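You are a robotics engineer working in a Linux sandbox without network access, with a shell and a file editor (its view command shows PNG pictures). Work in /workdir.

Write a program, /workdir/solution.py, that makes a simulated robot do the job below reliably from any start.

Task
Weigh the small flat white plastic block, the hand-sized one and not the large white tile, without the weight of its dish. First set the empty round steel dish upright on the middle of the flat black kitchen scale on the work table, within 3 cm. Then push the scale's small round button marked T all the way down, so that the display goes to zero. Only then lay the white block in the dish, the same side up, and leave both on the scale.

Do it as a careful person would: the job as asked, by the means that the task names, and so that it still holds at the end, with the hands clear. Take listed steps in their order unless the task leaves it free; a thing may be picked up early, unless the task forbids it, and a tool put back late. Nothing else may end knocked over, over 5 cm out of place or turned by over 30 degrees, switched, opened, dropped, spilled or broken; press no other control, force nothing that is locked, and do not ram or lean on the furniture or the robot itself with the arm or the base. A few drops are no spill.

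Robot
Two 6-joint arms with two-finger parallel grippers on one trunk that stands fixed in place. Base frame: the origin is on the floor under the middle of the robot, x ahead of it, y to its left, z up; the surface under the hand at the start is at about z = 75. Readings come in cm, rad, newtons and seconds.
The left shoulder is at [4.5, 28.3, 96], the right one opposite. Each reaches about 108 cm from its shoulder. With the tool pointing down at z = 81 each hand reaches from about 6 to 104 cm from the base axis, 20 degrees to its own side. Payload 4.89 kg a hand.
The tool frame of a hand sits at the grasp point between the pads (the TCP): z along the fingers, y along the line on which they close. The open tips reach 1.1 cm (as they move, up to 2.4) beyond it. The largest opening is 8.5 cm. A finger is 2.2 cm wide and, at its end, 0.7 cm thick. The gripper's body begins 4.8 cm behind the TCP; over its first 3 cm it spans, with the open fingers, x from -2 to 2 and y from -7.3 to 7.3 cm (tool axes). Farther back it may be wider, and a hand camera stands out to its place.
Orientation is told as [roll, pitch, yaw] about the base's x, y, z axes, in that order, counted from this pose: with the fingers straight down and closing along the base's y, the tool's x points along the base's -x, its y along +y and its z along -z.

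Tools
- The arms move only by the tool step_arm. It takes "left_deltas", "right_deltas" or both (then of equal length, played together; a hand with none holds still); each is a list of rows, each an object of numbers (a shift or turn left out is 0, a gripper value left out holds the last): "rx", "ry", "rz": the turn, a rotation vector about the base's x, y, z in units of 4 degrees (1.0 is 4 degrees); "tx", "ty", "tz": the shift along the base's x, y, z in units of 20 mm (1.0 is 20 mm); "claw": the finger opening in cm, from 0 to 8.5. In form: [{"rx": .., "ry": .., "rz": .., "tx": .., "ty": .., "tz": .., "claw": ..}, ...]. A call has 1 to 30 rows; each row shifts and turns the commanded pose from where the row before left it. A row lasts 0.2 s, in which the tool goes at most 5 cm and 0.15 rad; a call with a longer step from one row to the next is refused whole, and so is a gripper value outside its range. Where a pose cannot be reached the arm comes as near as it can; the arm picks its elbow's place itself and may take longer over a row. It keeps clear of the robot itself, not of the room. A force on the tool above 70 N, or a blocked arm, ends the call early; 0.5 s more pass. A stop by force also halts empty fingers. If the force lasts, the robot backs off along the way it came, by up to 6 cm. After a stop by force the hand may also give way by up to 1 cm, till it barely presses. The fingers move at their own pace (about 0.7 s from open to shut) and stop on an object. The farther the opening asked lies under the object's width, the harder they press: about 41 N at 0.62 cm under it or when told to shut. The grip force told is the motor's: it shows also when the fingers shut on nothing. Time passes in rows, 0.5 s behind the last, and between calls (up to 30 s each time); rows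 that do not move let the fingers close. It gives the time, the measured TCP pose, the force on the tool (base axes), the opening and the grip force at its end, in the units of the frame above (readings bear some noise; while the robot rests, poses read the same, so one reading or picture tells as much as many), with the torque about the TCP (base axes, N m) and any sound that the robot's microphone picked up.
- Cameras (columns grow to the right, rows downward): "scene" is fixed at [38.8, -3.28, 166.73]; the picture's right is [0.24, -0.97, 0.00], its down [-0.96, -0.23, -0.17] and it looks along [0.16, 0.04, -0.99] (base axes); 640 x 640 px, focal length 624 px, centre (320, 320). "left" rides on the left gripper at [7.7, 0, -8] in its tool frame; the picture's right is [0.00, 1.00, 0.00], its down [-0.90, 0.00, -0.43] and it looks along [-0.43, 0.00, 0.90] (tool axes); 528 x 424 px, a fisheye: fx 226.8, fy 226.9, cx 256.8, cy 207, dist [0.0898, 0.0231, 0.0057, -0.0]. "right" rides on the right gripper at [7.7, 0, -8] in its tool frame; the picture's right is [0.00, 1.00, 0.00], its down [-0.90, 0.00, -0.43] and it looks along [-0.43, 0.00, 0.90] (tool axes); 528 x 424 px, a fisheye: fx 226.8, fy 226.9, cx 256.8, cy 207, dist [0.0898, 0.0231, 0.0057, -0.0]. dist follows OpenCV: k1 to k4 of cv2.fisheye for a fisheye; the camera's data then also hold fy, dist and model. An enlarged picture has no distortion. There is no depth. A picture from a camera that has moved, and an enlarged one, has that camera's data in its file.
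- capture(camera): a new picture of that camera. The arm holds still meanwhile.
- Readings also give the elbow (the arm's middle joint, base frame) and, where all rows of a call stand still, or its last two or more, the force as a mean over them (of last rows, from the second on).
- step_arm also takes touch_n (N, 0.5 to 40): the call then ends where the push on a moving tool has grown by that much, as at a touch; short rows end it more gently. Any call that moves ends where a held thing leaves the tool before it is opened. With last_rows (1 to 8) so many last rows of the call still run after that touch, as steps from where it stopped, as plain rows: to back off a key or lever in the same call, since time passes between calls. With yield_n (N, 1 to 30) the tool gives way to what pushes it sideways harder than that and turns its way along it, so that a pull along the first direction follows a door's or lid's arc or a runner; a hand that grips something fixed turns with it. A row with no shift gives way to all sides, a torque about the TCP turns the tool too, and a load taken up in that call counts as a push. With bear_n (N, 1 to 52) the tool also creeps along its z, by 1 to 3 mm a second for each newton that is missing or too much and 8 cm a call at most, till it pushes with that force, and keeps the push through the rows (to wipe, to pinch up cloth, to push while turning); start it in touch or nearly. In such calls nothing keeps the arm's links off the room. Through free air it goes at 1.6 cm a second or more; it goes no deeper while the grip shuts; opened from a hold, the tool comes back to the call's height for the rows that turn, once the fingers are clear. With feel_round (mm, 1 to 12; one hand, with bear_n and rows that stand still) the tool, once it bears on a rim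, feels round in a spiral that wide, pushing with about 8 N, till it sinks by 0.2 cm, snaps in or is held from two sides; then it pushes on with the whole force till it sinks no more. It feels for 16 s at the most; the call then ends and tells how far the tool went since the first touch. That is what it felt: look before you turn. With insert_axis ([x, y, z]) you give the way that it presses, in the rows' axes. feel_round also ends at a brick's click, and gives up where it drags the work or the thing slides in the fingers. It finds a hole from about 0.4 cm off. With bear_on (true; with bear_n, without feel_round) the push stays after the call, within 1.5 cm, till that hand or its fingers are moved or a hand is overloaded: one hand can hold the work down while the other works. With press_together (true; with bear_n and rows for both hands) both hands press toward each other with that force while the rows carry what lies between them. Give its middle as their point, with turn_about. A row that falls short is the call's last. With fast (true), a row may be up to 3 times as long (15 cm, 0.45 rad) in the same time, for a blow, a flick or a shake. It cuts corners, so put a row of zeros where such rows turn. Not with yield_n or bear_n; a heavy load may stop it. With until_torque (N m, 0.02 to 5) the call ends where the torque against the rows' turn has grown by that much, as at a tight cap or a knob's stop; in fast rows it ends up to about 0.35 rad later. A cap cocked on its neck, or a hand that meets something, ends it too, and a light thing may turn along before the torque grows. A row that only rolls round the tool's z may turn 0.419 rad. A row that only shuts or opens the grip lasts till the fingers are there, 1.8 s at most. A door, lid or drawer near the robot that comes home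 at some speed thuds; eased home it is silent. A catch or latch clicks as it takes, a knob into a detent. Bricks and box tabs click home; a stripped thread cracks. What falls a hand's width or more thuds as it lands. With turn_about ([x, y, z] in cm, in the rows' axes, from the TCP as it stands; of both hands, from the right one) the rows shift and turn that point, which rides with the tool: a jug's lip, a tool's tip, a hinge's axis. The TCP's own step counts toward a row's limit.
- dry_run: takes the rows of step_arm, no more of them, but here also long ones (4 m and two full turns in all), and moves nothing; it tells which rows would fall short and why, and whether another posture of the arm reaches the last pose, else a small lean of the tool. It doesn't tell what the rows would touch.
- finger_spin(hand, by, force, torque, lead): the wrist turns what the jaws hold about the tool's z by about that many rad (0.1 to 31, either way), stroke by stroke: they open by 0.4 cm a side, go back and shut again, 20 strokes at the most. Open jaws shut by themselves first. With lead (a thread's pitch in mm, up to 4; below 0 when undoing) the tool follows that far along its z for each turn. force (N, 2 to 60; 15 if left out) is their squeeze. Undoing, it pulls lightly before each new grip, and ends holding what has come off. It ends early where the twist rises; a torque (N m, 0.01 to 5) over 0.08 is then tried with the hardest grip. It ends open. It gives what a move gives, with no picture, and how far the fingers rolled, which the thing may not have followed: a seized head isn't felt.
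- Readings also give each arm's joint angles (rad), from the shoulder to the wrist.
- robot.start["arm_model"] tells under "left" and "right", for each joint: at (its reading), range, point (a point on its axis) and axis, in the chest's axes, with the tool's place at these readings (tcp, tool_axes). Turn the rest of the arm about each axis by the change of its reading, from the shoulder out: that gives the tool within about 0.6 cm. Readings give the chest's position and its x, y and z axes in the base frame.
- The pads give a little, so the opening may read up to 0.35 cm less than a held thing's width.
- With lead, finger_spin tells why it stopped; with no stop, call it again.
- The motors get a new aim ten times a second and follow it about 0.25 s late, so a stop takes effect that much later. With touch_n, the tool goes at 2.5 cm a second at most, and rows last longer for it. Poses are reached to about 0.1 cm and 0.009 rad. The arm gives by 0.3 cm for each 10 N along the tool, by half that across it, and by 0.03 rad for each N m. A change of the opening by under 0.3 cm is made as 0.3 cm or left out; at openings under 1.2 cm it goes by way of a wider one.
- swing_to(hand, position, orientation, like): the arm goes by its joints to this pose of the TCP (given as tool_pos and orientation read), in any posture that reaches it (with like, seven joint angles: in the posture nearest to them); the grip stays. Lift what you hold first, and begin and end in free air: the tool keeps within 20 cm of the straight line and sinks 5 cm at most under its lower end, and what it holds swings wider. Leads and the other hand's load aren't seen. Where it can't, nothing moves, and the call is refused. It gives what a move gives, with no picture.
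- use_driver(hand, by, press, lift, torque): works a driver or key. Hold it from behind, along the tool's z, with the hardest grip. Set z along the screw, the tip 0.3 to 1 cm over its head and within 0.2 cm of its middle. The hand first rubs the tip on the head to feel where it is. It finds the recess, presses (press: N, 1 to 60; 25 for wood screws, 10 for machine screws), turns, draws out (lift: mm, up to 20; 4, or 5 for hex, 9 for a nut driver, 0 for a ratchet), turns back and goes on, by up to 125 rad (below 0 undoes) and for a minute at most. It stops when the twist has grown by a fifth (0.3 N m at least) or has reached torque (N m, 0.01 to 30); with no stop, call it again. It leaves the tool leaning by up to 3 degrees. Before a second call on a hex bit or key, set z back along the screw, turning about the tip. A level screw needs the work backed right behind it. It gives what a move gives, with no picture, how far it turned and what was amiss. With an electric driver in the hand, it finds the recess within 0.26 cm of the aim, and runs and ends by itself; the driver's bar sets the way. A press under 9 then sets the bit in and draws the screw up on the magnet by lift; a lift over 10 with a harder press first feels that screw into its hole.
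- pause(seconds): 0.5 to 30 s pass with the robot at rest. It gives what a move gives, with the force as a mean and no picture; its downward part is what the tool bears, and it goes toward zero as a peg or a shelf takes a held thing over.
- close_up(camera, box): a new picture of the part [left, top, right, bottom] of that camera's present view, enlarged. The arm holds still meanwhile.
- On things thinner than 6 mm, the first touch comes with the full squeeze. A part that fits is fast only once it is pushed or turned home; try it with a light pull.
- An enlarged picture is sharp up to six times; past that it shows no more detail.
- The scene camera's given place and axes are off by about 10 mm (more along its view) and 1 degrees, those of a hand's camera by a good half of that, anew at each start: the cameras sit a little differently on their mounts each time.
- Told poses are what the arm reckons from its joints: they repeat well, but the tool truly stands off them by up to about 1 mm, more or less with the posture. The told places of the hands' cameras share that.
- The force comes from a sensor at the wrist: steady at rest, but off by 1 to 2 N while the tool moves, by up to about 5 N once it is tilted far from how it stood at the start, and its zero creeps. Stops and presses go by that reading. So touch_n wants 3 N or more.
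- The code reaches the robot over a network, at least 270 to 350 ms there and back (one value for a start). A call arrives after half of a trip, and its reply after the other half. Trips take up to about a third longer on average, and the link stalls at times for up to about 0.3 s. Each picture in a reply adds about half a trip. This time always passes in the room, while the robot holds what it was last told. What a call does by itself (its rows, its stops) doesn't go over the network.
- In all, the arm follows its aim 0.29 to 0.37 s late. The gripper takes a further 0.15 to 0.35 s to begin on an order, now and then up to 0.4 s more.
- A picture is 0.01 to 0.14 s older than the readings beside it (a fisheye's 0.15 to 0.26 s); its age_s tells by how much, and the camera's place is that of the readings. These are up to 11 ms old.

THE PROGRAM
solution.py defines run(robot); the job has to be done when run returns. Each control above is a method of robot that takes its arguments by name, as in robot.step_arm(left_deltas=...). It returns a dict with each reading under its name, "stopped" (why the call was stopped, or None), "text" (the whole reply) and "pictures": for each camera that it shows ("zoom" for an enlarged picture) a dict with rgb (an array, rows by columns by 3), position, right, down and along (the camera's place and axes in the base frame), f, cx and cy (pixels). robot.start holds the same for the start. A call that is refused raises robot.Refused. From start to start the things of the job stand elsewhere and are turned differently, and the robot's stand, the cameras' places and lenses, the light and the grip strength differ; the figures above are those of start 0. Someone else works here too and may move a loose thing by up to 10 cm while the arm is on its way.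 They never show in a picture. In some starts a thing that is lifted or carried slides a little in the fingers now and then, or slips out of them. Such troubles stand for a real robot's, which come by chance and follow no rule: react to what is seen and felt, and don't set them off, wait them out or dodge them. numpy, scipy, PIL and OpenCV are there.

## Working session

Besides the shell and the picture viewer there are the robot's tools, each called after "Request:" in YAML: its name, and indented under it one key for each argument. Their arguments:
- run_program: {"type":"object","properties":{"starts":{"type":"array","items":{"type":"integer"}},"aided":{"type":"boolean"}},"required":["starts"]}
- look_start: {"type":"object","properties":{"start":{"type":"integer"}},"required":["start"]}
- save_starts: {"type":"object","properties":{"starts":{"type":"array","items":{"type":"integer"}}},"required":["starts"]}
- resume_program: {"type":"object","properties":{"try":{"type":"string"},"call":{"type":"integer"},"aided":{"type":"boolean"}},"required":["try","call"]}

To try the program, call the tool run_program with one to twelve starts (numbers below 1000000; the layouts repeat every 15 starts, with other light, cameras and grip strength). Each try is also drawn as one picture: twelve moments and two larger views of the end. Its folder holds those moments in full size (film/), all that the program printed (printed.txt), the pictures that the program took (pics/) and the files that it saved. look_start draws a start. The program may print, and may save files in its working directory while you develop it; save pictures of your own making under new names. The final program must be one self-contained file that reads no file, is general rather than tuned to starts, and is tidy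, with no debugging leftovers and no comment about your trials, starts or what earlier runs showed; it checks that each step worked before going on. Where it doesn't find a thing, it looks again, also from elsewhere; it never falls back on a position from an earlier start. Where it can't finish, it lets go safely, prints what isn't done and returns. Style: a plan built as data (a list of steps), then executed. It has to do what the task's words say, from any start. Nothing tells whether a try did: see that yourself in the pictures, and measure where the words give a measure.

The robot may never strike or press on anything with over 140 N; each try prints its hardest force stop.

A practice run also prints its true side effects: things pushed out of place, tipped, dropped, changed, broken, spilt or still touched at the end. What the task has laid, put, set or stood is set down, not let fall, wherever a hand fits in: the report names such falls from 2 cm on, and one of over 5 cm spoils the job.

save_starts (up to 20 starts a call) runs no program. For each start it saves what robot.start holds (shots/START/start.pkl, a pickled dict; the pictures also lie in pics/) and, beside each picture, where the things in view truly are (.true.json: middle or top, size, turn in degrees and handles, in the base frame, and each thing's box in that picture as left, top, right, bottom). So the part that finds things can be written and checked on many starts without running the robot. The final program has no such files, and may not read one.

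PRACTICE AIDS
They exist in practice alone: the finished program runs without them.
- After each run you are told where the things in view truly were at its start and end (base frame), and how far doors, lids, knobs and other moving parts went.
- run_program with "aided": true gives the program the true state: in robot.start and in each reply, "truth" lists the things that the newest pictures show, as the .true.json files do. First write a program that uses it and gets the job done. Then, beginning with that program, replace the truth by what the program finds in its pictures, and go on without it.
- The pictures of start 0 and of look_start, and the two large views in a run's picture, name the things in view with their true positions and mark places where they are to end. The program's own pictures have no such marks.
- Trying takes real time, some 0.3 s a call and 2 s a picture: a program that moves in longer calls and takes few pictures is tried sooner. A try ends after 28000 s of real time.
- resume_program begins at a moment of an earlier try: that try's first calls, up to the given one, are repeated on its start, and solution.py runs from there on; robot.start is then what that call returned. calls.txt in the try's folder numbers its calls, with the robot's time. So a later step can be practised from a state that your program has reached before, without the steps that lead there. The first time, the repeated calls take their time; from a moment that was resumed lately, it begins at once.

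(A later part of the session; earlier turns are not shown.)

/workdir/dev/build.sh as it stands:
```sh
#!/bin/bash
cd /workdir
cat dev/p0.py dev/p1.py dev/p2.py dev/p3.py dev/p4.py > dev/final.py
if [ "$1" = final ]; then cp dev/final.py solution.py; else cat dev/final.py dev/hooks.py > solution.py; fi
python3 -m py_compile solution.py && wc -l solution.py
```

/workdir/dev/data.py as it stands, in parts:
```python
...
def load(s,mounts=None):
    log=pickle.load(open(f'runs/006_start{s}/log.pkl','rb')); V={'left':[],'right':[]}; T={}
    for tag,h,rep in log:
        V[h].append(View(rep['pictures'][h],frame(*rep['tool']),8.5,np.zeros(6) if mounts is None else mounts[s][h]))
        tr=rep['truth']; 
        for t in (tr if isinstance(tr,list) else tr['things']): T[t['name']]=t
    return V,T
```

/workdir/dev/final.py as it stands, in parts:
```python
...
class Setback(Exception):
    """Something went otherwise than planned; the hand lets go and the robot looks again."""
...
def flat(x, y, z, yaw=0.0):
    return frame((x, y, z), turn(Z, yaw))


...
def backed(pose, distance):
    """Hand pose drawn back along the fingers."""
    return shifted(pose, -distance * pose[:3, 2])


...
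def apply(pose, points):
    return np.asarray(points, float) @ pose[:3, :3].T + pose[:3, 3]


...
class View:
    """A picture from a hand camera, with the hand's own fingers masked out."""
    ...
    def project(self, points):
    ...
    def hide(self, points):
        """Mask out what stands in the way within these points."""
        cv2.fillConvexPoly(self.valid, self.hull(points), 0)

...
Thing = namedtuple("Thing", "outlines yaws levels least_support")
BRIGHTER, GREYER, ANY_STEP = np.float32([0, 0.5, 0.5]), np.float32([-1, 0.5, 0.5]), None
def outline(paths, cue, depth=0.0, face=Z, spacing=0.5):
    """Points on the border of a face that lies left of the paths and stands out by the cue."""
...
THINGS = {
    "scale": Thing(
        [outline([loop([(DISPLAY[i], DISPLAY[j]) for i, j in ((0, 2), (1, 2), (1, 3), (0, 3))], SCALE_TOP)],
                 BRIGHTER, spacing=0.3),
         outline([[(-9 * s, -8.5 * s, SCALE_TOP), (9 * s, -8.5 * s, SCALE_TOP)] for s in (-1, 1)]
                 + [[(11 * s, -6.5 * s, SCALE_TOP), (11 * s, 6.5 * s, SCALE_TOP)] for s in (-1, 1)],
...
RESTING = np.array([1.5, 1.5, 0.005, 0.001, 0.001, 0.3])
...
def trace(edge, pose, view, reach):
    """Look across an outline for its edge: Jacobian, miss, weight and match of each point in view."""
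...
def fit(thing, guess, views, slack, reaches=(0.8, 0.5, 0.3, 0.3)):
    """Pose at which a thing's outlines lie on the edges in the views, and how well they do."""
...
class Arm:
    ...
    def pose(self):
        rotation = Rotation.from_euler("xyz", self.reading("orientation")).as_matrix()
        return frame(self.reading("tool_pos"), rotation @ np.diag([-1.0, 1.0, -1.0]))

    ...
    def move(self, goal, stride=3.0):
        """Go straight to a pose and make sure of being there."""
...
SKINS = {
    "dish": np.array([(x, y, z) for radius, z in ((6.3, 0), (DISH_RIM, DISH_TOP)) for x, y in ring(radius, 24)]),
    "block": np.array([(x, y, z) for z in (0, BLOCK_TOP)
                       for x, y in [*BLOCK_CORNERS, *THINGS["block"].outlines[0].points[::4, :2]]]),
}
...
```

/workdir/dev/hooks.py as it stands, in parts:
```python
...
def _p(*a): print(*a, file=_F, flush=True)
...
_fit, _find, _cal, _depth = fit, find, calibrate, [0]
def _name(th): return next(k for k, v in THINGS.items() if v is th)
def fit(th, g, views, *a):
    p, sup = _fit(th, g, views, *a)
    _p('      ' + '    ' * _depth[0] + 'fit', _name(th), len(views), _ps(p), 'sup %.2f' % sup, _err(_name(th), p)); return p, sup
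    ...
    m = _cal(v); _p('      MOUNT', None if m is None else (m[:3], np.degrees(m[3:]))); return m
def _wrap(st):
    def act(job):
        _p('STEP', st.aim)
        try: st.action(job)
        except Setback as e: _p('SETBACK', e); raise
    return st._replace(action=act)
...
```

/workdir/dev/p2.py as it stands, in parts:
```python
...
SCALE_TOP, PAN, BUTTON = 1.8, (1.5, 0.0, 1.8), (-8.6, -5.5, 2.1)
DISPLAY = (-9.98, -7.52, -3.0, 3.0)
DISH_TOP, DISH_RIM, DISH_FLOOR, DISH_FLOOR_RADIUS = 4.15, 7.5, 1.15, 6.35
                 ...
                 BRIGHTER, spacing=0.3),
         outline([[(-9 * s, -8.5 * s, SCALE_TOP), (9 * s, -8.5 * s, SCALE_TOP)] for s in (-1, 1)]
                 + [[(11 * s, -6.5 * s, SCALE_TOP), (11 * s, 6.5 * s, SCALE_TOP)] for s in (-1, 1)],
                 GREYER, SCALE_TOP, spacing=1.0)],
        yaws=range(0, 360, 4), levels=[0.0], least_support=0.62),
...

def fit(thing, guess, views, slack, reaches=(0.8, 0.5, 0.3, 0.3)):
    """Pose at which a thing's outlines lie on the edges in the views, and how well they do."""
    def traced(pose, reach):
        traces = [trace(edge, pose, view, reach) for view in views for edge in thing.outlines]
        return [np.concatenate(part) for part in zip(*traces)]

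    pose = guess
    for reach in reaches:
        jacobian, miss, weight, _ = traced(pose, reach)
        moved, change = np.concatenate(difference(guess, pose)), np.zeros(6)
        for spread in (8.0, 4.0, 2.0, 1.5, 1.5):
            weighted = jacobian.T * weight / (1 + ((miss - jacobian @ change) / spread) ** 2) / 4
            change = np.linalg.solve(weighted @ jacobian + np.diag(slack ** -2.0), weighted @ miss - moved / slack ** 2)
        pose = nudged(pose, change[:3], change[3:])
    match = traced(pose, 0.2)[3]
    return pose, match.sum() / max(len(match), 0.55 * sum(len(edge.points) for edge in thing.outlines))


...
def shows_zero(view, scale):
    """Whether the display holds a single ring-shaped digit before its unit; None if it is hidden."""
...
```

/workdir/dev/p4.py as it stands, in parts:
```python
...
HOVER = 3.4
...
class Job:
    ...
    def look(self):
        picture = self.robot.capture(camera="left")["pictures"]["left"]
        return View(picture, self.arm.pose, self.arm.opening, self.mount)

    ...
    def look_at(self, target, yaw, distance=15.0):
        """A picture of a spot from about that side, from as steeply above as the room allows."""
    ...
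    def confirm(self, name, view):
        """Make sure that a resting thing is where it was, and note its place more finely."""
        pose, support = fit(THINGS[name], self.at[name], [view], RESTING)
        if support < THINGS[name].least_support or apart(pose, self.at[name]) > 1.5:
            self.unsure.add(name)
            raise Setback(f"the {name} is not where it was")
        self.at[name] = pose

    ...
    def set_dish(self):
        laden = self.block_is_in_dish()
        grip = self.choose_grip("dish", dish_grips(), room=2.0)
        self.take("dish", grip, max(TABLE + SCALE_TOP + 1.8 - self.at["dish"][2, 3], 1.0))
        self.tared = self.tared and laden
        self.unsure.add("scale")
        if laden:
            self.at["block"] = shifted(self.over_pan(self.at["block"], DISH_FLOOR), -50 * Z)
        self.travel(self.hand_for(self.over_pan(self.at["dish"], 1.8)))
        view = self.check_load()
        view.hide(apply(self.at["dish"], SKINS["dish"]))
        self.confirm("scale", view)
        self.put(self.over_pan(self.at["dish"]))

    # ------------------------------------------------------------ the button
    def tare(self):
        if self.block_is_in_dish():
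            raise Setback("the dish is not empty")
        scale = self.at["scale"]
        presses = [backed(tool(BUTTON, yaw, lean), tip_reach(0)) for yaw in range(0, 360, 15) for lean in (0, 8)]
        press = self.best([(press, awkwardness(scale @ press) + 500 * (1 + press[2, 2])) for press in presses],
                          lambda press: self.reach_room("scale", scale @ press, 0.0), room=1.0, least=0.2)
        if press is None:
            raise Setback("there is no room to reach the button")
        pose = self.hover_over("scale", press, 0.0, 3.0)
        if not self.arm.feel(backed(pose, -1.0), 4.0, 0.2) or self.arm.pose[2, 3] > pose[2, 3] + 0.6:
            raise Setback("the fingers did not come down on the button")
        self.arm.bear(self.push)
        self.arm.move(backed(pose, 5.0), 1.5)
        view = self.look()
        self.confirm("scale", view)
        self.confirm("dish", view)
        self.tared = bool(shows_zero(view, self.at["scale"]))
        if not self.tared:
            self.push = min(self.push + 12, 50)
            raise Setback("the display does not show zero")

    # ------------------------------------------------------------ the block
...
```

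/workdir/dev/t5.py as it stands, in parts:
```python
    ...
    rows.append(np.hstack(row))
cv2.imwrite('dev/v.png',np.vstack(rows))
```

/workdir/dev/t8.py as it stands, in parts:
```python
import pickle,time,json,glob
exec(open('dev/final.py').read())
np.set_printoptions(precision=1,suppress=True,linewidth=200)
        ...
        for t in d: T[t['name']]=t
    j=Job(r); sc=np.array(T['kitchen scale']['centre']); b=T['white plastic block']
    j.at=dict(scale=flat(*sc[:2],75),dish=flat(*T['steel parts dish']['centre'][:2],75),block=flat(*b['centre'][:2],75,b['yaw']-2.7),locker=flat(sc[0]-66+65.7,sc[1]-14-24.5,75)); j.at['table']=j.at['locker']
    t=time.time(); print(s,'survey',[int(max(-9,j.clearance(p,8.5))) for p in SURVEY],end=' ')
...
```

```bash
cd /workdir; grep -v '^          fit' runs/007_start0/dev.txt | head -150 | cut -c1-190
```

```text
STEP find the scale, the dish and the block
   #1 t2 r 7   [41.96, -22.77, 103.84] [ 0. -0.  0.] F [0.1, 0.1, -0.1] w 8.51 
   #2 t5 r 11   [28.0, -48.03, 108.07] [0. 0. 0.] F [0.2, 0.5, 0.2] w 8.51 
   #3 t8 l 8   [41.98, 22.67, 106.54] [0. 0. 0.] F [-0.9, 0.9, 0.0] w 8.51 
   #4 t10 l 4   [44.0, 22.03, 102.06] [  0. -20.   0.] F [-0.4, 1.0, 0.7] w 8.51 
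   #5 picture
   #6 t13 l 9   [45.03, 6.02, 95.01] [  0. -25. -35.] F [-0.2, 0.3, 0.4] w 8.51 
   #7 picture
   #8 t16 l 10   [45.01, -12.05, 95.99] [ -0. -30.   0.] F [0.1, 1.6, 0.6] w 8.51 
   #9 picture
   #10 t20 l 9   [44.99, -21.99, 91.98] [ -0. -20.  45.] F [0.4, 1.5, 0.0] w 8.51 
   #11 picture
      MOUNT (array([ 0.29, -0.12, -0.01]), array([-0.21, -0.1 , -0.12]))
      FIND locker [ 65.66 -24.43  75.  ] y-0 t0.0 
      FIND scale [66.09 14.02 75.  ] y-0 t0.0 ERR [ 0.09  0.02 -0.  ] tilt 0
   #12 t27 l 18   [61.43, 8.17, 92.99] [ -0.   0. -39.] F [-0.4, 0.6, 0.0] w 8.51 
   #13 t28 l 3   [66.36, 8.07, 90.99] [ -0.   0. -40.] F [-0.4, -0.3, 0.7] w 8.51 
   #14 picture
   #15 t31 l 8   [67.11, 10.03, 84.97] [ 0.  0. -0.] F [-0.6, -0.5, 0.0] w 8.51 
   #16 picture
   #17 t35 l 12   [65.57, 12.65, 91.0] [-0. -0. 60.] F [-0.1, 0.1, 0.3] w 8.51 
   #18 picture
      MOUNT (array([ 0.3 , -0.2 ,  0.05]), array([-0.37, -0.04, -0.11]))
      FIND scale [66.24 14.06 74.99] y0 t0.0 ERR [ 0.24  0.06 -0.01] tilt 0
      FIND dish [61.61 -6.49 75.  ] y0 t0.0 ERR [ 0.01  0.21 -0.  ] tilt 0
      FIND block [ 57.57 -25.13  75.  ] y7 t0.0 ERR [-0.03  0.17 -0.  ] tilt 0 dyaw -0.6
      FIND locker [ 65.73 -24.34  75.  ] y-0 t0.0 
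STEP set the dish on the middle of the scale
   #19 t43 l 4  3.0 [65.57, 12.64, 90.99] [-0. -0. 60.] F [-0.3, 0.3, 0.3] w 3.01 
   #20 t47 l 15   [62.24, 1.71, 82.11] [-18. -14. -10.] F [-1.6, 1.0, 1.3] w 3.04 
   #21 picture
      fit dish 1 [61.74 -6.07 75.  ] y-0 t0.0 sup 0.22 ERR [-4.96 -2.77 -0.  ] tilt 0
SETBACK the dish is not where it was
   #22 t50 l 6   [61.64, 2.98, 85.24] [-19. -14. -10.] F [-0.9, -0.9, 0.6] w 3.01 
STEP look again at what has moved
   #23 t52 l 6   [58.34, -5.64, 89.93] [  0. -24. -15.] F [0.0, 1.3, 0.9] w 3.01 
   #24 t55 l 4  8.5 [58.36, -5.63, 89.92] [  0. -24. -15.] F [0.2, 1.5, 0.9] w 8.51 
   #25 picture
   #26 t57 l 5   [58.31, -7.11, 89.91] [  0. -24.  10.] F [-0.5, 1.6, 0.5] w 8.51 
   #27 picture
      FIND dish [66.66 -3.18 75.  ] y-0 t0.0 ERR [-0.04  0.12 -0.  ] tilt 0
STEP set the dish on the middle of the scale
   #28 t60 l 4  3.0 [58.32, -7.11, 89.93] [  0. -24.  10.] F [-0.5, 1.7, 0.6] w 3.01 
   #29 t62 l 3   [53.27, -7.12, 91.95] [  0. -24.  10.] F [0.3, 0.8, 0.5] w 3.01 
   #30 t66 l 15   [67.98, 10.2, 90.03] [-19. -14. -56.] F [-1.6, -0.4, 0.3] w 3.01 
   #31 t68 l 7   [72.99, 2.22, 82.07] [-19. -14. -55.] F [-1.8, 0.1, 0.6] w 3.01 
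   #32 picture
      fit dish 1 [66.85 -3.12 75.  ] y0 t0.0 sup 0.83 ERR [ 0.15  0.18 -0.  ] tilt 0
   #33 t71 l 7 {'touch_n': 6.0}  [72.65, 0.96, 79.01] [-18. -15. -55.] F [-2.0, 0.1, 0.2] w 3.01 
   #34 t74 l 4  0.0 [72.62, 0.9, 79.11] [-19. -14. -55.] F [-2.7, -2.6, 2.9] w 0.35 
   #35 t76 l 7   [72.7, 0.95, 82.6] [-19. -14. -55.] F [-1.6, -0.4, -2.8] w 0.35 
   #36 picture
      fit dish 1 [66.87 -2.72 77.99] y-0 t2.8 sup 0.83 ERR [ 0.17 -0.04 -0.11] tilt 3
      fit dish 1 [66.87 -2.71 78.01] y7 t3.1 sup 0.83 ERR [ 0.15 -0.02 -0.1 ] tilt 3
      fit dish 1 [66.85 -2.7  77.95] y-7 t2.6 sup 0.84 ERR [ 0.17 -0.03 -0.15] tilt 3
      fit dish 1 [67.62 -2.62 79.09] y14 t8.3 sup 0.58 ERR [0.77 0.25 0.97] tilt 3
      fit dish 1 [66.36 -1.59 78.93] y-22 t15.2 sup 0.50 ERR [-0.34  0.57  0.76] tilt 3
   #37 t80 l 15   [73.83, 17.76, 85.9] [-21. -13. -55.] F [-1.7, -1.3, -2.6] w 0.35 
   #38 t82 l 3   [73.72, 17.79, 82.92] [-21. -13. -54.] F [-1.7, -0.5, -2.4] w 0.35 
   #39 picture
      fit dish 1 [67.67 14.03 78.63] y-0 t0.6 sup 0.80 ERR [ 0.06 -0.05 -0.17] tilt 1
      fit dish 1 [67.69 14.04 78.64] y3 t0.7 sup 0.80 ERR [ 0.08 -0.03 -0.16] tilt 1
      fit dish 1 [67.74 14.09 78.67] y-4 t0.4 sup 0.80 ERR [ 0.13  0.01 -0.13] tilt 1
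      fit dish 1 [68.99 13.22 79.14] y16 t11.9 sup 0.48 ERR [ 1.04 -0.63  0.3 ] tilt 1
      fit dish 1 [66.97 16.2  79.18] y-10 t24.5 sup 0.35 ERR [-0.38  1.26  0.19] tilt 1
      fit scale 1 [66.44 13.43 74.99] y0 t0.0 sup 0.53 ERR [ 0.44 -0.57 -0.01] tilt 0
SETBACK the scale is not where it was
   #40 t84 l 3   [73.8, 17.76, 85.88] [-21. -13. -54.] F [-0.5, -0.6, -3.4] w 0.35 
   #41 t88 l 15   [72.86, 0.62, 81.81] [-21. -13. -54.] F [-1.2, -0.2, -2.6] w 0.35 
   #42 t92 l 12 {'touch_n': 4.0}  [72.89, 0.63, 79.06] [-22. -13. -54.] F [-1.4, -1.3, -2.3] w 0.35 stopped in row 11 (left hand): the force on the tool changed by as much as was asked; the 
   #43 t94 l 4  3.0 [72.89, 0.62, 79.06] [-22. -13. -54.] F [-1.8, -1.4, 0.7] w 3.01 
   #44 t96 l 6   [73.43, 1.97, 82.16] [-21. -13. -54.] F [-2.1, -1.0, -0.3] w 3.01 
STEP look again at what has moved
   #45 t98 l 7   [68.44, 9.9, 90.12] [-21. -13. -54.] F [-2.1, 0.0, -0.3] w 3.01 
   #46 t101 l 8   [61.54, 0.6, 88.74] [  0. -36. -35.] F [-1.4, 0.6, 0.0] w 3.01 
   #47 t104 l 4  8.5 [61.54, 0.59, 88.74] [  0. -36. -35.] F [-1.2, 0.5, 0.2] w 8.51 
   #48 picture
   #49 t107 l 9   [57.86, -4.81, 87.11] [  0. -48.  10.] F [-0.2, 1.2, 0.6] w 8.51 
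   #50 picture
      FIND dish [66.71 -3.01 75.  ] y-0 t0.0 ERR [ 0.01  0.09 -0.  ] tilt 0
   #51 t109 l 3   [52.82, -4.79, 89.07] [  0. -48.  10.] F [0.8, 2.3, 0.5] w 8.51 
   #52 t113 l 13   [68.84, 15.57, 90.01] [-0. -0. 30.] F [-1.2, 0.0, 0.9] w 8.51 
   #53 picture
   #54 t117 l 13   [68.71, 12.29, 89.99] [  0.   0. -35.] F [-0.5, 0.9, 0.4] w 8.51 
   #55 picture
      FIND scale [66.29 14.05 75.  ] y0 t0.0 ERR [ 0.29  0.05 -0.  ] tilt 0
STEP set the dish on the middle of the scale
   #56 t120 l 4  3.0 [68.71, 12.3, 89.98] [  0.   0. -35.] F [-0.6, 0.7, 0.6] w 3.01 
   #57 t123 l 7   [73.01, 2.4, 82.1] [-19. -14. -55.] F [-1.9, 0.0, 1.1] w 3.01 
   #58 picture
      fit dish 1 [66.85 -2.97 75.  ] y-0 t0.0 sup 0.85 ERR [ 0.15  0.13 -0.  ] tilt 0
   #59 t125 l 7 {'touch_n': 6.0}  [72.7, 1.1, 78.93] [-19. -14. -56.] F [-1.8, -0.1, 0.0] w 3.01 
   #60 t128 l 4  0.0 [72.69, 1.07, 79.04] [-19. -14. -55.] F [-3.0, -1.6, 2.9] w 0.29 
   #61 t130 l 7   [72.74, 1.12, 82.49] [-19. -14. -56.] F [-1.4, -0.3, -1.7] w 0.29 
   #62 picture
      fit dish 1 [66.95 -2.87 78.12] y-0 t1.0 sup 0.80 ERR [ 0.11  0.02 -0.18] tilt 2
      fit dish 1 [67.05 -2.79 78.2 ] y5 t1.3 sup 0.80 ERR [ 0.2  0.1 -0.1] tilt 2
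      fit dish 1 [67.   -2.79 78.14] y-5 t1.0 sup 0.82 ERR [ 0.18  0.09 -0.16] tilt 2
      fit dish 1 [67.98 -2.9  78.95] y16 t8.2 sup 0.59 ERR [0.92 0.15 0.63] tilt 2
      fit dish 1 [66.83 -2.18 78.91] y-23 t13.9 sup 0.47 ERR [-0.1   0.23  0.54] tilt 2
   #63 t135 l 15   [73.65, 18.1, 82.91] [-19. -14. -55.] F [-2.3, -1.2, -2.4] w 0.29 
   #64 picture
      fit dish 1 [67.84 14.14 78.66] y-0 t0.0 sup 0.78 ERR [ 0.14  0.04 -0.14] tilt 1
      fit dish 1 [67.82 14.12 78.67] y3 t0.5 sup 0.82 ERR [ 0.11  0.03 -0.13] tilt 1
      fit dish 1 [67.86 14.17 78.68] y-4 t0.1 sup 0.80 ERR [ 0.16  0.07 -0.12] tilt 1
      fit dish 1 [68.75 13.97 79.27] y13 t7.6 sup 0.58 ERR [0.82 0.02 0.45] tilt 1
      fit dish 1 [66.95 15.14 79.08] y-15 t18.1 sup 0.36 ERR [-0.68  0.39  0.17] tilt 1
      fit scale 1 [66.43 13.38 75.  ] y0 t0.0 sup 0.58 ERR [ 0.43 -0.62 -0.  ] tilt 0
SETBACK the scale is not where it was
   #65 t137 l 3   [73.66, 18.06, 85.84] [-20. -14. -55.] F [-1.9, -0.8, -3.1] w 0.29 
   #66 t141 l 15   [72.9, 0.7, 81.71] [-20. -14. -58.] F [-1.2, 0.3, -3.6] w 0.29 
   #67 t144 l 12 {'touch_n': 4.0}  [72.88, 0.71, 79.02] [-20. -14. -58.] F [-2.1, -0.2, -1.9] w 0.29 stopped in row 12 (left hand): the force on the tool changed by as much as was asked; the
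   #68 t146 l 4  3.0 [72.92, 0.66, 78.99] [-20. -13. -59.] F [-1.7, -0.5, 0.5] w 3.01 
   #69 t148 l 6   [73.45, 1.93, 82.16] [-20. -13. -59.] F [-1.1, 0.0, 0.2] w 3.01 
STEP look again at what has moved
   #70 t151 l 7   [68.5, 9.86, 90.11] [-20. -13. -59.] F [-0.9, -0.5, -0.1] w 3.01 
   #71 t154 l 9   [61.53, 0.71, 88.75] [ -0. -36. -35.] F [-1.2, 0.7, 0.2] w 3.01 
   #72 t156 l 4  8.5 [61.54, 0.74, 88.74] [ -0. -36. -35.] F [-1.4, 0.8, 0.1] w 8.51 
   #73 picture
   #74 t160 l 9   [57.85, -4.47, 87.13] [  1. -48.   9.] F [0.0, 1.9, 0.6] w 8.51 
   #75 picture
      FIND dish [66.74 -2.81 75.  ] y0 t0.0 ERR [ 0.04  0.09 -0.  ] tilt 0
   #76 t162 l 3   [52.83, -4.48, 89.02] [  1. -48.   9.] F [0.4, 1.7, 0.5] w 8.51 
   #77 t166 l 13   [68.85, 15.51, 90.05] [ 0. -0. 30.] F [-1.6, 0.3, 0.3] w 8.51 
   #78 picture
   #79 t170 l 13   [68.81, 12.32, 90.02] [  0.   0. -35.] F [-0.9, 0.6, 0.8] w 8.51 
   #80 picture
      FIND scale [66.29 14.06 75.  ] y0 t0.0 ERR [ 0.29  0.06 -0.  ] tilt 0
STEP set the dish on the middle of the scale
   #81 t173 l 4  3.0 [68.82, 12.33, 90.01] [  0.   0. -35.] F [-0.9, 0.5, 0.8] w 3.01 
   #82 t175 l 7   [72.99, 2.55, 82.07] [-19. -14. -55.] F [-1.4, -0.3, 0.6] w 3.01 
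   #83 picture
      fit dish 1 [66.91 -2.78 75.  ] y0 t0.0 sup 0.86 ERR [ 0.21  0.12 -0.  ] tilt 0
   #84 t177 l 1   [73.18, 2.59, 82.11] [-19. -14. -55.] F [-1.3, -0.7, 1.0] w 3.01 
   #85 t179 l 7 {'touch_n': 6.0}  [72.75, 1.32, 78.94] [-19. -14. -55.] F [-1.8, -0.3, 0.5] w 3.01 
   #86 t182 l 4  0.0 [72.71, 1.3, 79.0] [-19. -14. -55.] F [-3.8, -2.0, 2.2] w 0.45 
   #87 t184 l 7   [72.8, 1.35, 82.49] [-19. -14. -55.] F [-1.6, 0.3, -2.7] w 0.45 
   #88 picture
      fit dish 1 [67.1  -2.79 78.32] y0 t0.5 sup 0.82 ERR [ 0.11  0.02 -0.18] tilt 0
      fit dish 1 [67.12 -2.78 78.33] y3 t0.5 sup 0.84 ERR [ 0.13  0.03 -0.17] tilt 0
      fit dish 1 [67.1  -2.72 78.31] y-2 t0.9 sup 0.84 ERR [ 0.13  0.07 -0.19] tilt 0
      fit dish 1 [67.18 -2.73 78.39] y6 t0.3 sup 0.83 ERR [ 0.19  0.08 -0.11] tilt 0
      fit dish 1 [66.33 -1.69 79.2 ] y-13 t15.3 sup 0.35 ERR [-0.58  0.56  0.63] tilt 0
   #89 t189 l 15   [73.5, 18.17, 82.83] [-18. -14. -55.] F [-1.6, -0.3, -2.8] w 0.45 
   #90 picture
      fit dish 1 [67.78 14.05 78.56] y0 t0.3 sup 0.80 ERR [ 0.09 -0.04 -0.24] tilt 0
      fit dish 1 [67.77 14.02 78.56] y3 t0.4 sup 0.79 ERR [ 0.07 -0.07 -0.24] tilt 0
      fit dish 1 [67.82 14.11 78.59] y-3 t0.3 sup 0.82 ERR [ 0.13  0.01 -0.21] tilt 0
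      fit dish 1 [68.81 13.9  79.31] y13 t7.9 sup 0.57 ERR [ 0.87 -0.03  0.49] tilt 0
      fit dish 1 [67.45 15.01 79.01] y-17 t17.2 sup 0.40 ERR [-0.23  0.29  0.11] tilt 0
```

```bash
cd /workdir; grep -v '^          fit' runs/007_start0/dev.txt | sed -n 151,215p | cut -c1-170; cat > dev/lv.py <<'E'
import pickle,sys
exec(open('dev/final.py').read())
np.set_printoptions(precision=2,suppress=True,linewidth=200)
NAMES={'scale': 'kitchen scale', 'dish': 'steel parts dish', 'block': 'white plastic block'}
def entries(run): return pickle.load(open(f'runs/{run}/log.pkl','rb'))['log']
def view(e,mount=None): return View(e['pic'],e['pose'],e['opening'],e['mount'] if mount is None else mount)
def draw(v,poses,k=1.3,label=''):
    im=(255*(v.rgb/255)**0.8*(0.6+0.4*v.valid[...,None]))[:,:,::-1].astype(np.uint8); im=cv2.resize(im,None,fx=k,fy=k,interpolation=cv2.INTER_CUBIC)
    for n,p in poses.items():
        if n in THINGS:
            for o in THINGS[n].outlines:
                for q in v.project(apply(p,o.points)): cv2.circle(im,tuple(int(x) for x in (q+.5)*k),1,(0,255,0),-1)
    cv2.putText(im,label,(5,20),0,0.7,(0,255,255),2); return im
def sheet(ims,cols=3):
    while len(ims)%cols: ims.append(np.zeros_like(ims[0]))
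    cv2.imwrite('dev/v.png',np.vstack([np.hstack(ims[i:i+cols]) for i in range(0,len(ims),cols)]))
if __name__=='__main__':
    L=entries(sys.argv[1]); ims=[]
    for e in L:
        if str(e['n']) in sys.argv[2:]:
            at=dict(e['at'])
            if e['load']: at[e['load'][0]]=e['pose']@e['load'][1]
            ims.append(draw(view(e),at,label=str(e['n'])))
    sheet(ims)
E
python3 dev/lv.py 007_start0 14 16 32 39 $(grep picture runs/007_start0/dev.txt | tail -5 | head -2 | tr -d '#a-z')
```

```text
      fit scale 1 [66.46 13.41 75.  ] y0 t0.0 sup 0.64 ERR [ 0.46 -0.59 -0.  ] tilt 0
   #91 t191 l 2   [73.61, 17.52, 82.83] [-18. -14. -55.] F [-1.5, -0.4, -2.5] w 0.45 
   #92 t194 l 14 {'touch_n': 4.0}  [73.67, 17.53, 80.83] [-18. -14. -55.] F [-1.0, 0.0, -1.6] w 0.45 stopped in row 13 (left hand): the force on the tool changed by as mu
   #93 t196 l 4  3.0 [73.58, 17.49, 80.87] [-18. -14. -55.] F [-1.6, 0.3, 0.6] w 3.01 
   #94 t198 l 6   [74.02, 18.75, 83.97] [-18. -14. -55.] F [-1.7, -0.8, -0.4] w 3.01 
STEP look again at what has moved
   #95 t201 l 7   [70.36, 11.65, 91.53] [ -0.   0. -35.] F [-1.0, 0.4, 0.4] w 3.01 
   #96 t203 l 4  8.5 [70.37, 11.67, 91.52] [ -0.   0. -35.] F [-1.0, 0.5, 0.6] w 8.51 
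   #97 picture
   #98 t207 l 13   [70.55, 14.91, 91.53] [ 0.  0. 30.] F [-0.8, 0.1, 0.2] w 8.51 
   #99 picture
      FIND dish [67.9  13.54 76.8 ] y0 t0.0 ERR [ 0.    0.14 -0.  ] tilt 0
      FIND scale [66.29 14.02 75.  ] y-0 t0.0 ERR [ 0.29  0.02 -0.  ] tilt 0
STEP push T so that the display shows zero
   #100 t211 l 4  0.0 [70.54, 14.89, 91.53] [ 0.  0. 30.] F [-0.7, 0.3, 0.2] w 0.0 
   #101 t214 l 8   [57.7, 8.54, 85.52] [ 0. -0. -0.] F [-0.6, 0.3, 1.1] w 0.0 
   #102 t215 l 2   [57.67, 8.53, 82.45] [-0.  0. -0.] F [-1.2, 0.4, 1.3] w 0.0 
   #103 picture
      fit scale 1 [66.19 13.92 75.  ] y-1 t0.0 sup 0.84 ERR [ 0.19 -0.08 -0.  ] tilt 0
   #104 t220 l 20 {'touch_n': 4.0}  [57.55, 8.51, 79.3] [-0.  0. -0.] F [-1.2, 0.5, 3.0] w 0.0 stopped in row 19 (left hand): the force on the tool changed by as much as 
   #105 t223 l 9 {'bear_n': 15.0}  [57.55, 8.52, 79.2] [-0.  0. -0.] F [-4.4, 1.8, 14.9] w 0.0 
   #106 t225 l 6   [57.52, 8.56, 83.82] [ 0.  0. -1.] F [-0.4, -0.1, 0.3] w 0.0 
   #107 t226 l 1   [57.5, 8.43, 84.43] [-0.  0. -1.] F [-1.2, -0.2, 0.3] w 0.0 
   #108 picture
      fit scale 1 [66.2 13.9 75. ] y-1 t0.0 sup 0.87 ERR [ 0.2 -0.1 -0. ] tilt 0
      fit dish 1 [67.73 13.48 76.8 ] y-0 t0.0 sup 0.09 ERR [-0.17  0.08 -0.  ] tilt 0
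SETBACK the dish is not where it was
STEP look again at what has moved
   #109 t229 l 8   [70.37, 11.87, 91.74] [ -0.   0. -35.] F [-0.6, 0.4, 1.1] w 0.0 
   #110 t232 l 4  8.5 [70.36, 11.86, 91.76] [ -0.  -0. -35.] F [-0.7, 0.5, 1.2] w 8.51 
   #111 picture
   #112 t236 l 13   [70.49, 15.05, 91.78] [ 0.  0. 30.] F [-0.9, 0.2, 1.4] w 8.51 
   #113 picture
      FIND dish [67.95 13.54 76.8 ] y-0 t0.0 ERR [ 0.05  0.14 -0.  ] tilt 0
STEP push T so that the display shows zero
   #114 t240 l 4  0.0 [70.49, 15.04, 91.78] [ 0.  0. 30.] F [-1.0, 0.1, 1.4] w 0.0 
   #115 t242 l 9   [57.57, 8.52, 85.42] [  0.   0. -16.] F [-0.9, 0.8, 1.4] w 0.0 
   #116 t244 l 2   [57.5, 8.51, 82.52] [ -0.  -0. -16.] F [-0.5, 0.1, -0.2] w 0.0 
   #117 picture
      fit scale 1 [66.19 13.9  75.  ] y-1 t0.0 sup 0.81 ERR [ 0.19 -0.1  -0.  ] tilt 0
   #118 t249 l 21 {'touch_n': 4.0}  [57.51, 8.51, 79.37] [  0.   0. -16.] F [-1.5, 1.3, 3.2] w 0.0 stopped in row 20 (left hand): the force on the tool changed by as much
   #119 t252 l 9 {'bear_n': 15.0}  [57.49, 8.49, 79.18] [  0.   0. -16.] F [-4.2, 3.1, 15.2] w 0.0 
   #120 t254 l 6   [57.48, 8.55, 83.98] [  0.   0. -16.] F [-0.4, 0.5, 0.0] w 0.0 
   #121 t255 l 1   [57.56, 8.58, 84.36] [ -0.  -1. -16.] F [0.1, -0.1, 0.1] w 0.0 
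   #122 picture
      fit scale 1 [66.17 13.85 75.  ] y-1 t0.0 sup 0.84 ERR [ 0.17 -0.15 -0.  ] tilt 0
      fit dish 1 [67.53 12.79 76.8 ] y0 t0.0 sup 0.42 ERR [-0.37 -0.61 -0.  ] tilt 0
SETBACK the dish is not where it was
STEP look again at what has moved
   #123 t258 l 8   [70.4, 11.86, 91.81] [ -0.   0. -35.] F [-1.3, 0.6, -0.1] w 0.0 
   #124 t261 l 4  8.5 [70.39, 11.85, 91.83] [ -0.   0. -35.] F [-1.5, 0.6, 0.1] w 8.51 
   #125 picture
   #126 t265 l 13   [70.51, 15.03, 91.81] [ 0.  0. 30.] F [-1.3, -0.2, 0.5] w 8.51 
   #127 picture
      FIND dish [67.92 13.55 76.8 ] y-0 t0.0 ERR [ 0.02  0.15 -0.  ] tilt 0
STEP push T so that the display shows zero
   #128 t269 l 4  0.0 [70.51, 15.04, 91.82] [ 0.  0. 30.] F [-1.2, -0.4, 0.8] w 0.0 
   #129 t272 l 9   [57.47, 8.5, 85.51] [  0.  -0. -16.] F [-0.8, 0.6, -0.5] w 0.0 
   #130 t273 l 2   [57.52, 8.51, 82.47] [ -0.   0. -16.] F [-0.2, 0.1, 1.3] w 0.0 
   #131 picture
      fit scale 1 [66.16 13.87 75.  ] y-1 t0.0 sup 0.81 ERR [ 0.16 -0.13 -0.  ] tilt 0
   #132 t278 l 21 {'touch_n': 4.0}  [57.48, 8.57, 79.29] [ -0.   0. -16.] F [-0.6, 1.1, 4.0] w 0.0 stopped in row 20 (left hand): the force on the tool changed by as much
   #133 t281 l 9 {'bear_n': 15.0}  [57.51, 8.57, 79.19] [ -0.   0. -16.] F [-4.1, 1.8, 15.2] w 0.0 
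   #134 t283 l 6   [57.41, 8.51, 83.89] [  0.   0. -16.] F [-0.5, 0.7, -0.1] w 0.0 
   #135 t284 l 1   [57.5, 8.53, 84.42] [ -0.  -0. -16.] F [-0.5, 0.8, 0.1] w 0.0 
```

View /workdir/dev/v.png

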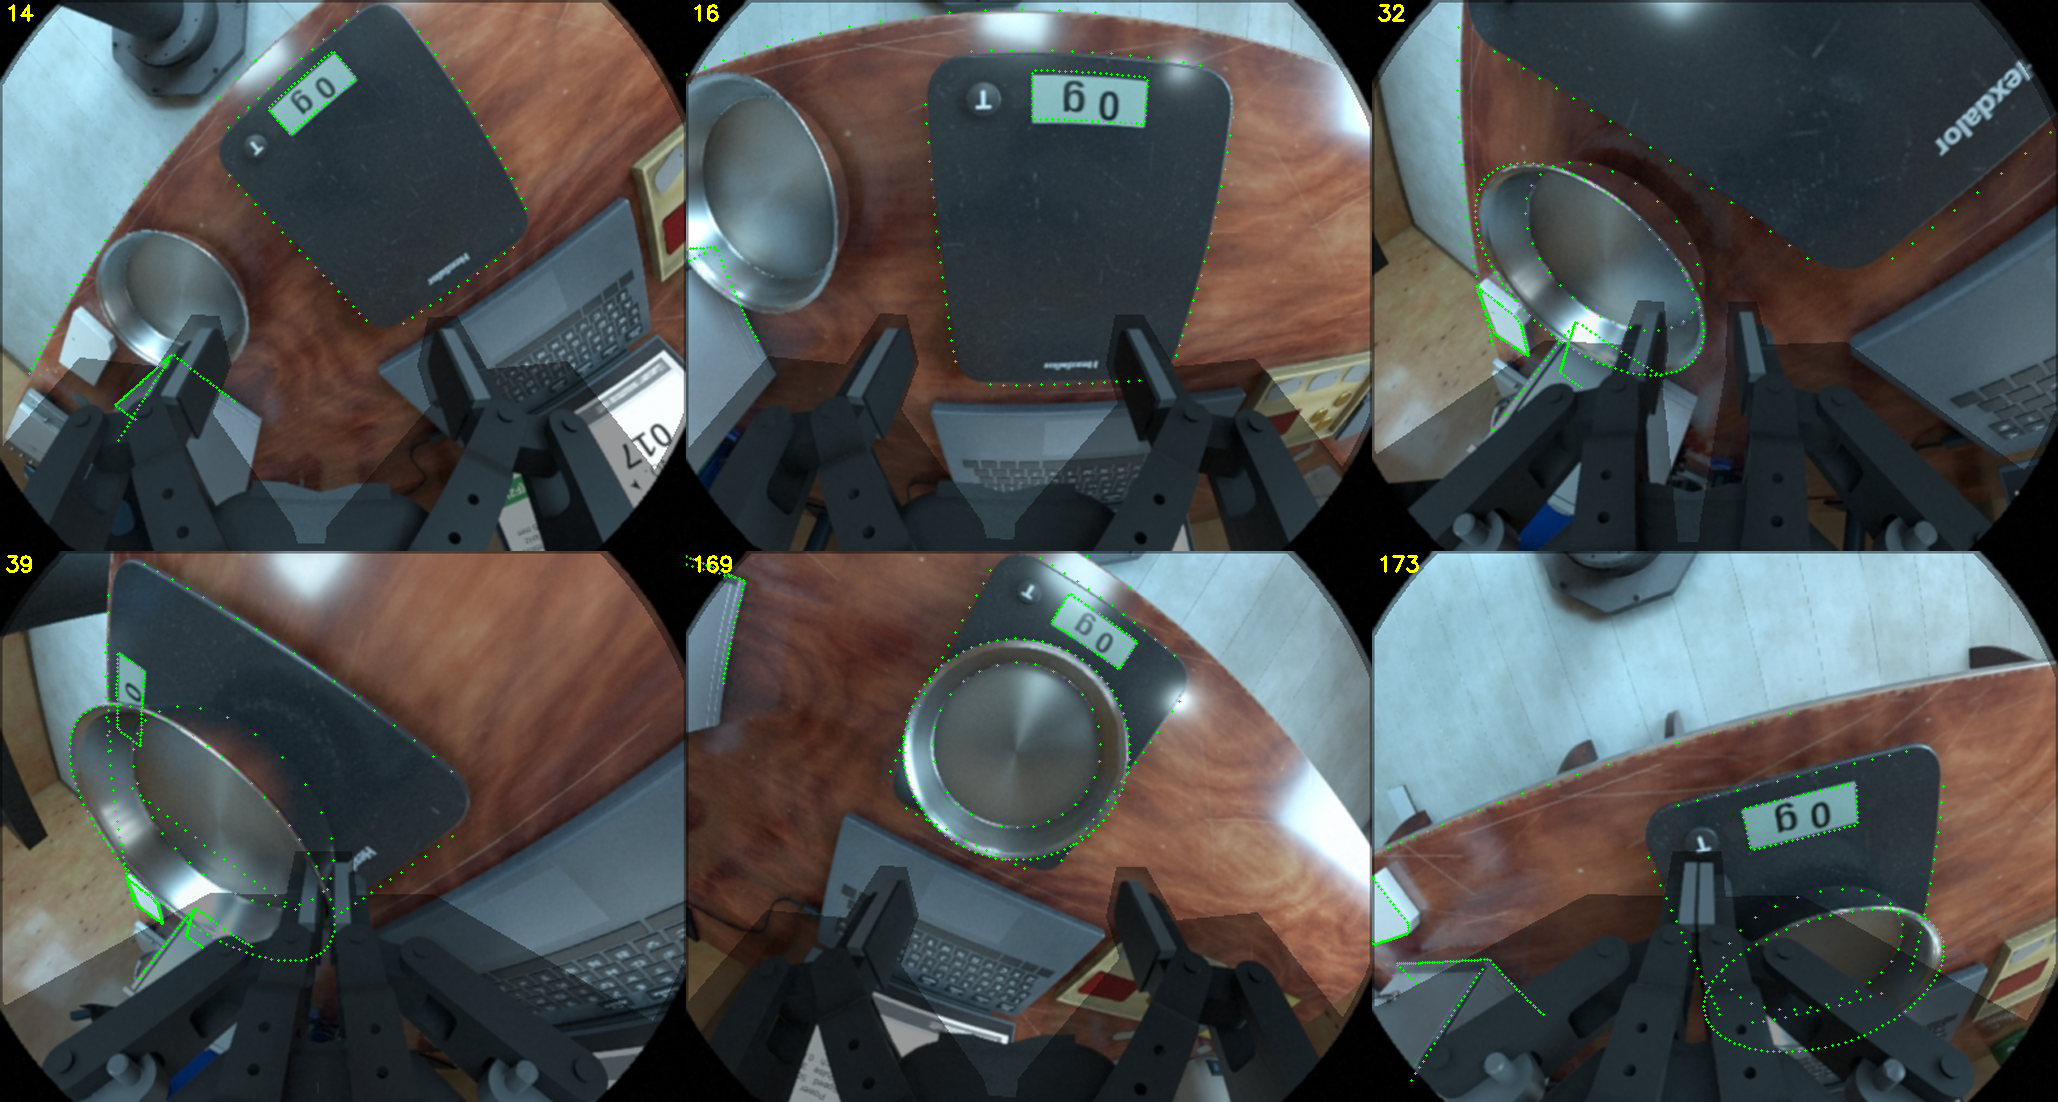

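```bash
cd /workdir; cat > dev/t9.py <<'E'
exec(open('dev/lv.py').read().split("if __name__")[0])
L=entries('007_start0'); m=L[-1]['mount']; P=flat(66,14,75)
rows=[]
for e in L:
    if not 13<e['n']<100: continue
    v=view(e,m)
    for name,path in (('right',[(-9,-8.5,1.8),(9,-8.5,1.8)]),('left',[(9,8.5,1.8),(-9,8.5,1.8)]),('near',[(-11,6.5,1.8),(-11,-6.5,1.8)]),('far',[(11,-6.5,1.8),(11,6.5,1.8)])):
        o=outline([path],GREYER,0)
        J,miss,w,_=trace(o,P,v,1.2)
        if w.sum()>8:
            n=o.normals[0]; g=J[:,:3]@n; k=w>0.5
            c=v.pose[:3,3]-apply(P,o.points).mean(0)
            rows.append((name,round(np.degrees(np.arctan2(c@n,c[2]))),round(float(np.median((miss/g)[k])),2)))
for r in sorted(rows): print(r,end=' ')
print()
for e in L:
    if e['n'] in (14,16,18,53,55,97,103,108):
        print(e['n'],_ := fit(Thing(THINGS['scale'].outlines[:1],0,0,0),P,[view(e,m)],RESTING)[0][:2,3]-[66,14])
E
python3 dev/t9.py
```

```text
('far', -61, -0.25) ('far', -61, -0.24) ('far', -59, -0.41) ('far', -59, -0.29) ('far', -48, -0.18) ('far', -37, -0.15) ('far', -36, -0.15) ('far', -36, -0.15) ('far', -35, -0.15) ('far', -35, -0.15) ('far', -34, -0.15) ('far', -34, -0.14) ('far', -34, -0.14) ('far', -34, -0.14) ('far', -34, -0.11) ('far', -34, -0.07) ('far', -33, -0.07) ('far', -31, 0.28) ('far', -30, -0.14) ('far', -30, 0.34) ('far', -29, -0.14) ('left', -72, -0.57) ('left', -71, -0.56) ('left', -61, -0.37) ('left', -56, -0.32) ('left', -37, -0.15) ('left', -37, -0.15) ('left', -27, -0.07) ('left', -27, -0.07) ('left', -26, -0.03) ('left', -22, -0.06) ('left', -15, -0.06) ('left', -14, -0.06) ('left', -14, 0.0) ('left', 23, 0.13) ('left', 24, 0.13) ('left', 24, 0.2) ('near', -55, -0.62) ('near', -55, -0.62) ('near', -54, -0.61) ('near', -22, -0.32) ('near',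 -21, -0.19) ('near', -20, -0.26) ('near', -20, -0.25) ('near', -18, -0.25) ('near', -18, -0.25) ('near', -16, -0.19) ('near', -15, -0.19) ('near', -14, -0.25) ('near', 21, 0.06) ('near', 22, 0.06) ('near', 40, 0.16) ('near', 40, 0.23) ('right', -32, -0.21) ('right', -31, -0.21) ('right', -30, -0.21) ('right', -29, -0.27) ('right', -29, -0.27) ('right', -26, -0.27) ('right', -26, -0.13) ('right', -25, -0.2) ('right', -24, -0.13) ('right', -20, -0.19) ('right', -17, -0.25) ('right', -17, -0.25) ('right', -17, -0.19) ('right', -14, -0.19) ('right', -8, -0.06) ('right', -7, -0.06) ('right', -3, -0.06) ('right', -1, -0.18) ('right', 25, 0.07) ('right', 40, -0.39) ('right', 50, -1.77) ('right', 51, -1.71) 
14 [0.28 0.04]
16 [0.29 0.08]
18 [0.29 0.04]
53 [0.31 0.12]
55 [0.29 0.04]
97 [0.3  0.03]
103 [0.19 0.02]
108 [0.19 0.07]
```

```bash
cd /workdir; python3 - <<'E'
s=open('dev/p2.py').read()
s=s.replace('DISPLAY = (-9.98, -7.52, -3.0, 3.0)','DISPLAY = (-9.78, -7.32, -3.0, 3.0)')
s=s.replace('''         outline([[(-9 * s, -8.5 * s, SCALE_TOP), (9 * s, -8.5 * s, SCALE_TOP)] for s in (-1, 1)]
                 + [[(11 * s, -6.5 * s, SCALE_TOP), (11 * s, 6.5 * s, SCALE_TOP)] for s in (-1, 1)],
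                 GREYER, SCALE_TOP, spacing=1.0)],''','''         outline([[(-9 * s, -8.5 * s, 1.5), (9 * s, -8.5 * s, 1.5)] for s in (-1, 1)]
                 + [[(11 * s, -6.5 * s, 1.5), (11 * s, 6.5 * s, 1.5)] for s in (-1, 1)], GREYER, spacing=1.0)],''')
s=s.replace('''def fit(thing, guess, views, slack, reaches=(0.8, 0.5, 0.3, 0.3)):
    """Pose at which a thing's outlines lie on the edges in the views, and how well they do."""
''','''def fit(thing, guess, views, slack, reaches=(0.8, 0.5, 0.3, 0.3), least_seen=0.55):
    """Pose at which a thing's outlines lie on the edges in the views, and the share of them that do."""
''').replace("max(len(match), 0.55 * sum(","max(len(match), least_seen * sum(")
open('dev/p2.py','w').write(s)
s=open('dev/p4.py').read()
s=s.replace('''        view.hide(apply(self.at["dish"], SKINS["dish"]))
        self.confirm("scale", view)
''','''        view.hide(apply(self.at["dish"], SKINS["dish"]))
        if fit(THINGS["scale"], self.at["scale"], [view], RESTING, (0.5, 0.3), least_seen=0.1)[1] < 0.4:
            raise Setback("the scale is not where it was")
''')
s=s.replace('''        self.arm.move(backed(pose, 5.0), 1.5)
        view = self.look()
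        self.confirm("scale", view)
        self.confirm("dish", view)
        self.tared = bool(shows_zero(view, self.at["scale"]))
        if not self.tared:
            self.push = min(self.push + 12, 50)
            raise Setback("the display does not show zero")
''','''        self.arm.move(backed(pose, HOVER), 1.5)
        for yaw in (0, -35, 35):
            view = self.look_at(apply(self.at["scale"], (-4, 0, SCALE_TOP)), yaw)
            self.confirm("scale", view)
            self.confirm("dish", view)
            if shows_zero(view, self.at["scale"]):
                self.tared = True
                return
        self.push = min(self.push + 12, 50)
        raise Setback("the display does not show zero")
''')
open('dev/p4.py','w').write(s)
s=open('dev/hooks.py').read()
s=s.replace("def fit(th, g, views, *a):\n    p, sup = _fit(th, g, views, *a)","def fit(th, g, views, *a, **k):\n    p, sup = _fit(th, g, views, *a, **k)")
s=s.replace("def _wrap(st):","_sz = shows_zero\ndef shows_zero(*a):\n    r = _sz(*a); _p('      ZERO', r); return r\ndef _wrap(st):")
open('dev/hooks.py','w').write(s)
E
dev/build.sh; python3 - <<'E'
exec(open('/workdir/dev/lv.py').read().split("if __name__")[0])
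for e in entries('007_start0'):
    v=view(e); p,s=fit(THINGS['scale'],flat(66,14,75),[v],RESTING)
    print(e['n'],(p[:2,3]-[66,14]),round(s,2),shows_zero(v,p),end=' | ')
E
```

```text
1121 solution.py
5 [-0.15 -0.17] 0.94 False | 7 [-0.13 -0.1 ] 0.94 True | 9 [-0.08 -0.17] 0.92 False | 11 [-0.08 -0.52] 0.56 None | 14 [0.05 0.06] 0.92 True | 16 [0.09 0.09] 0.92 True | 18 [0.1 0.1] 0.92 True | 21 [0.01 0.08] 0.69 None | 25 [0.01 0.07] 0.89 True | 27 [0.03 0.08] 0.84 False | 32 [0.09 0.02] 0.32 None | 36 [0.06 0.02] 0.33 None | 39 [0.16 0.06] 0.51 False | 48 [0.31 0.03] 0.37 None | 50 [-0.01  0.06] 0.75 False | 53 [0.11 0.1 ] 0.89 True | 55 [0.1  0.04] 0.89 True | 58 [0.07 0.01] 0.32 None | 62 [0.11 0.04] 0.32 None | 64 [0.14 0.05] 0.55 False | 73 [0.29 0.04] 0.38 None | 75 [0.03 0.13] 0.75 False | 78 [0.11 0.09] 0.88 True | 80 [0.11 0.07] 0.9 True | 83 [0.07 0.02] 0.32 None | 88 [0.11 0.02] 0.33 None | 90 [0.18 0.08] 0.58 False | 97 [0.12 0.05] 0.77 False | 99 [0.08 0.11] 0.77 False | 103 [0.01 0.06] 0.96 False | 108 [0.01 0.08] 0.95 True | 111 [0.14 0.04] 0.77 False | 113 [0.14 0.09] 0.77 True | 117 [0.   0.09] 0.91 True | 122 [-0.03  0.06] 0.89 True | 125 [0.11 0.05] 0.76 False | 127 [0.13 0.09] 0.76 True | 131 [-0.03  0.08] 0.9 True | 136 [-0.01  0.07] 0.89 True | 139 [0.13 0.06] 0.77 False | 141 [0.11 0.12] 0.77 True | 145 [-0.03  0.06] 0.92 True | 150 [-0.01  0.06] 0.89 True | 153 [0.11 0.07] 0.77 False | 155 [0.09 0.1 ] 0.78 True | 159 [-0.02  0.05] 0.91 True | 164 [0.01 0.07] 0.9 True | 167 [0.13 0.05] 0.77 True | 169 [0.11 0.1 ] 0.76 True | 173 [-0.03  0.06] 0.92 True | 178 [0.02 0.08] 0.89 True | 181 [0.13 0.04] 0.77 False | 183 [0.11 0.09] 0.75 True | 
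```

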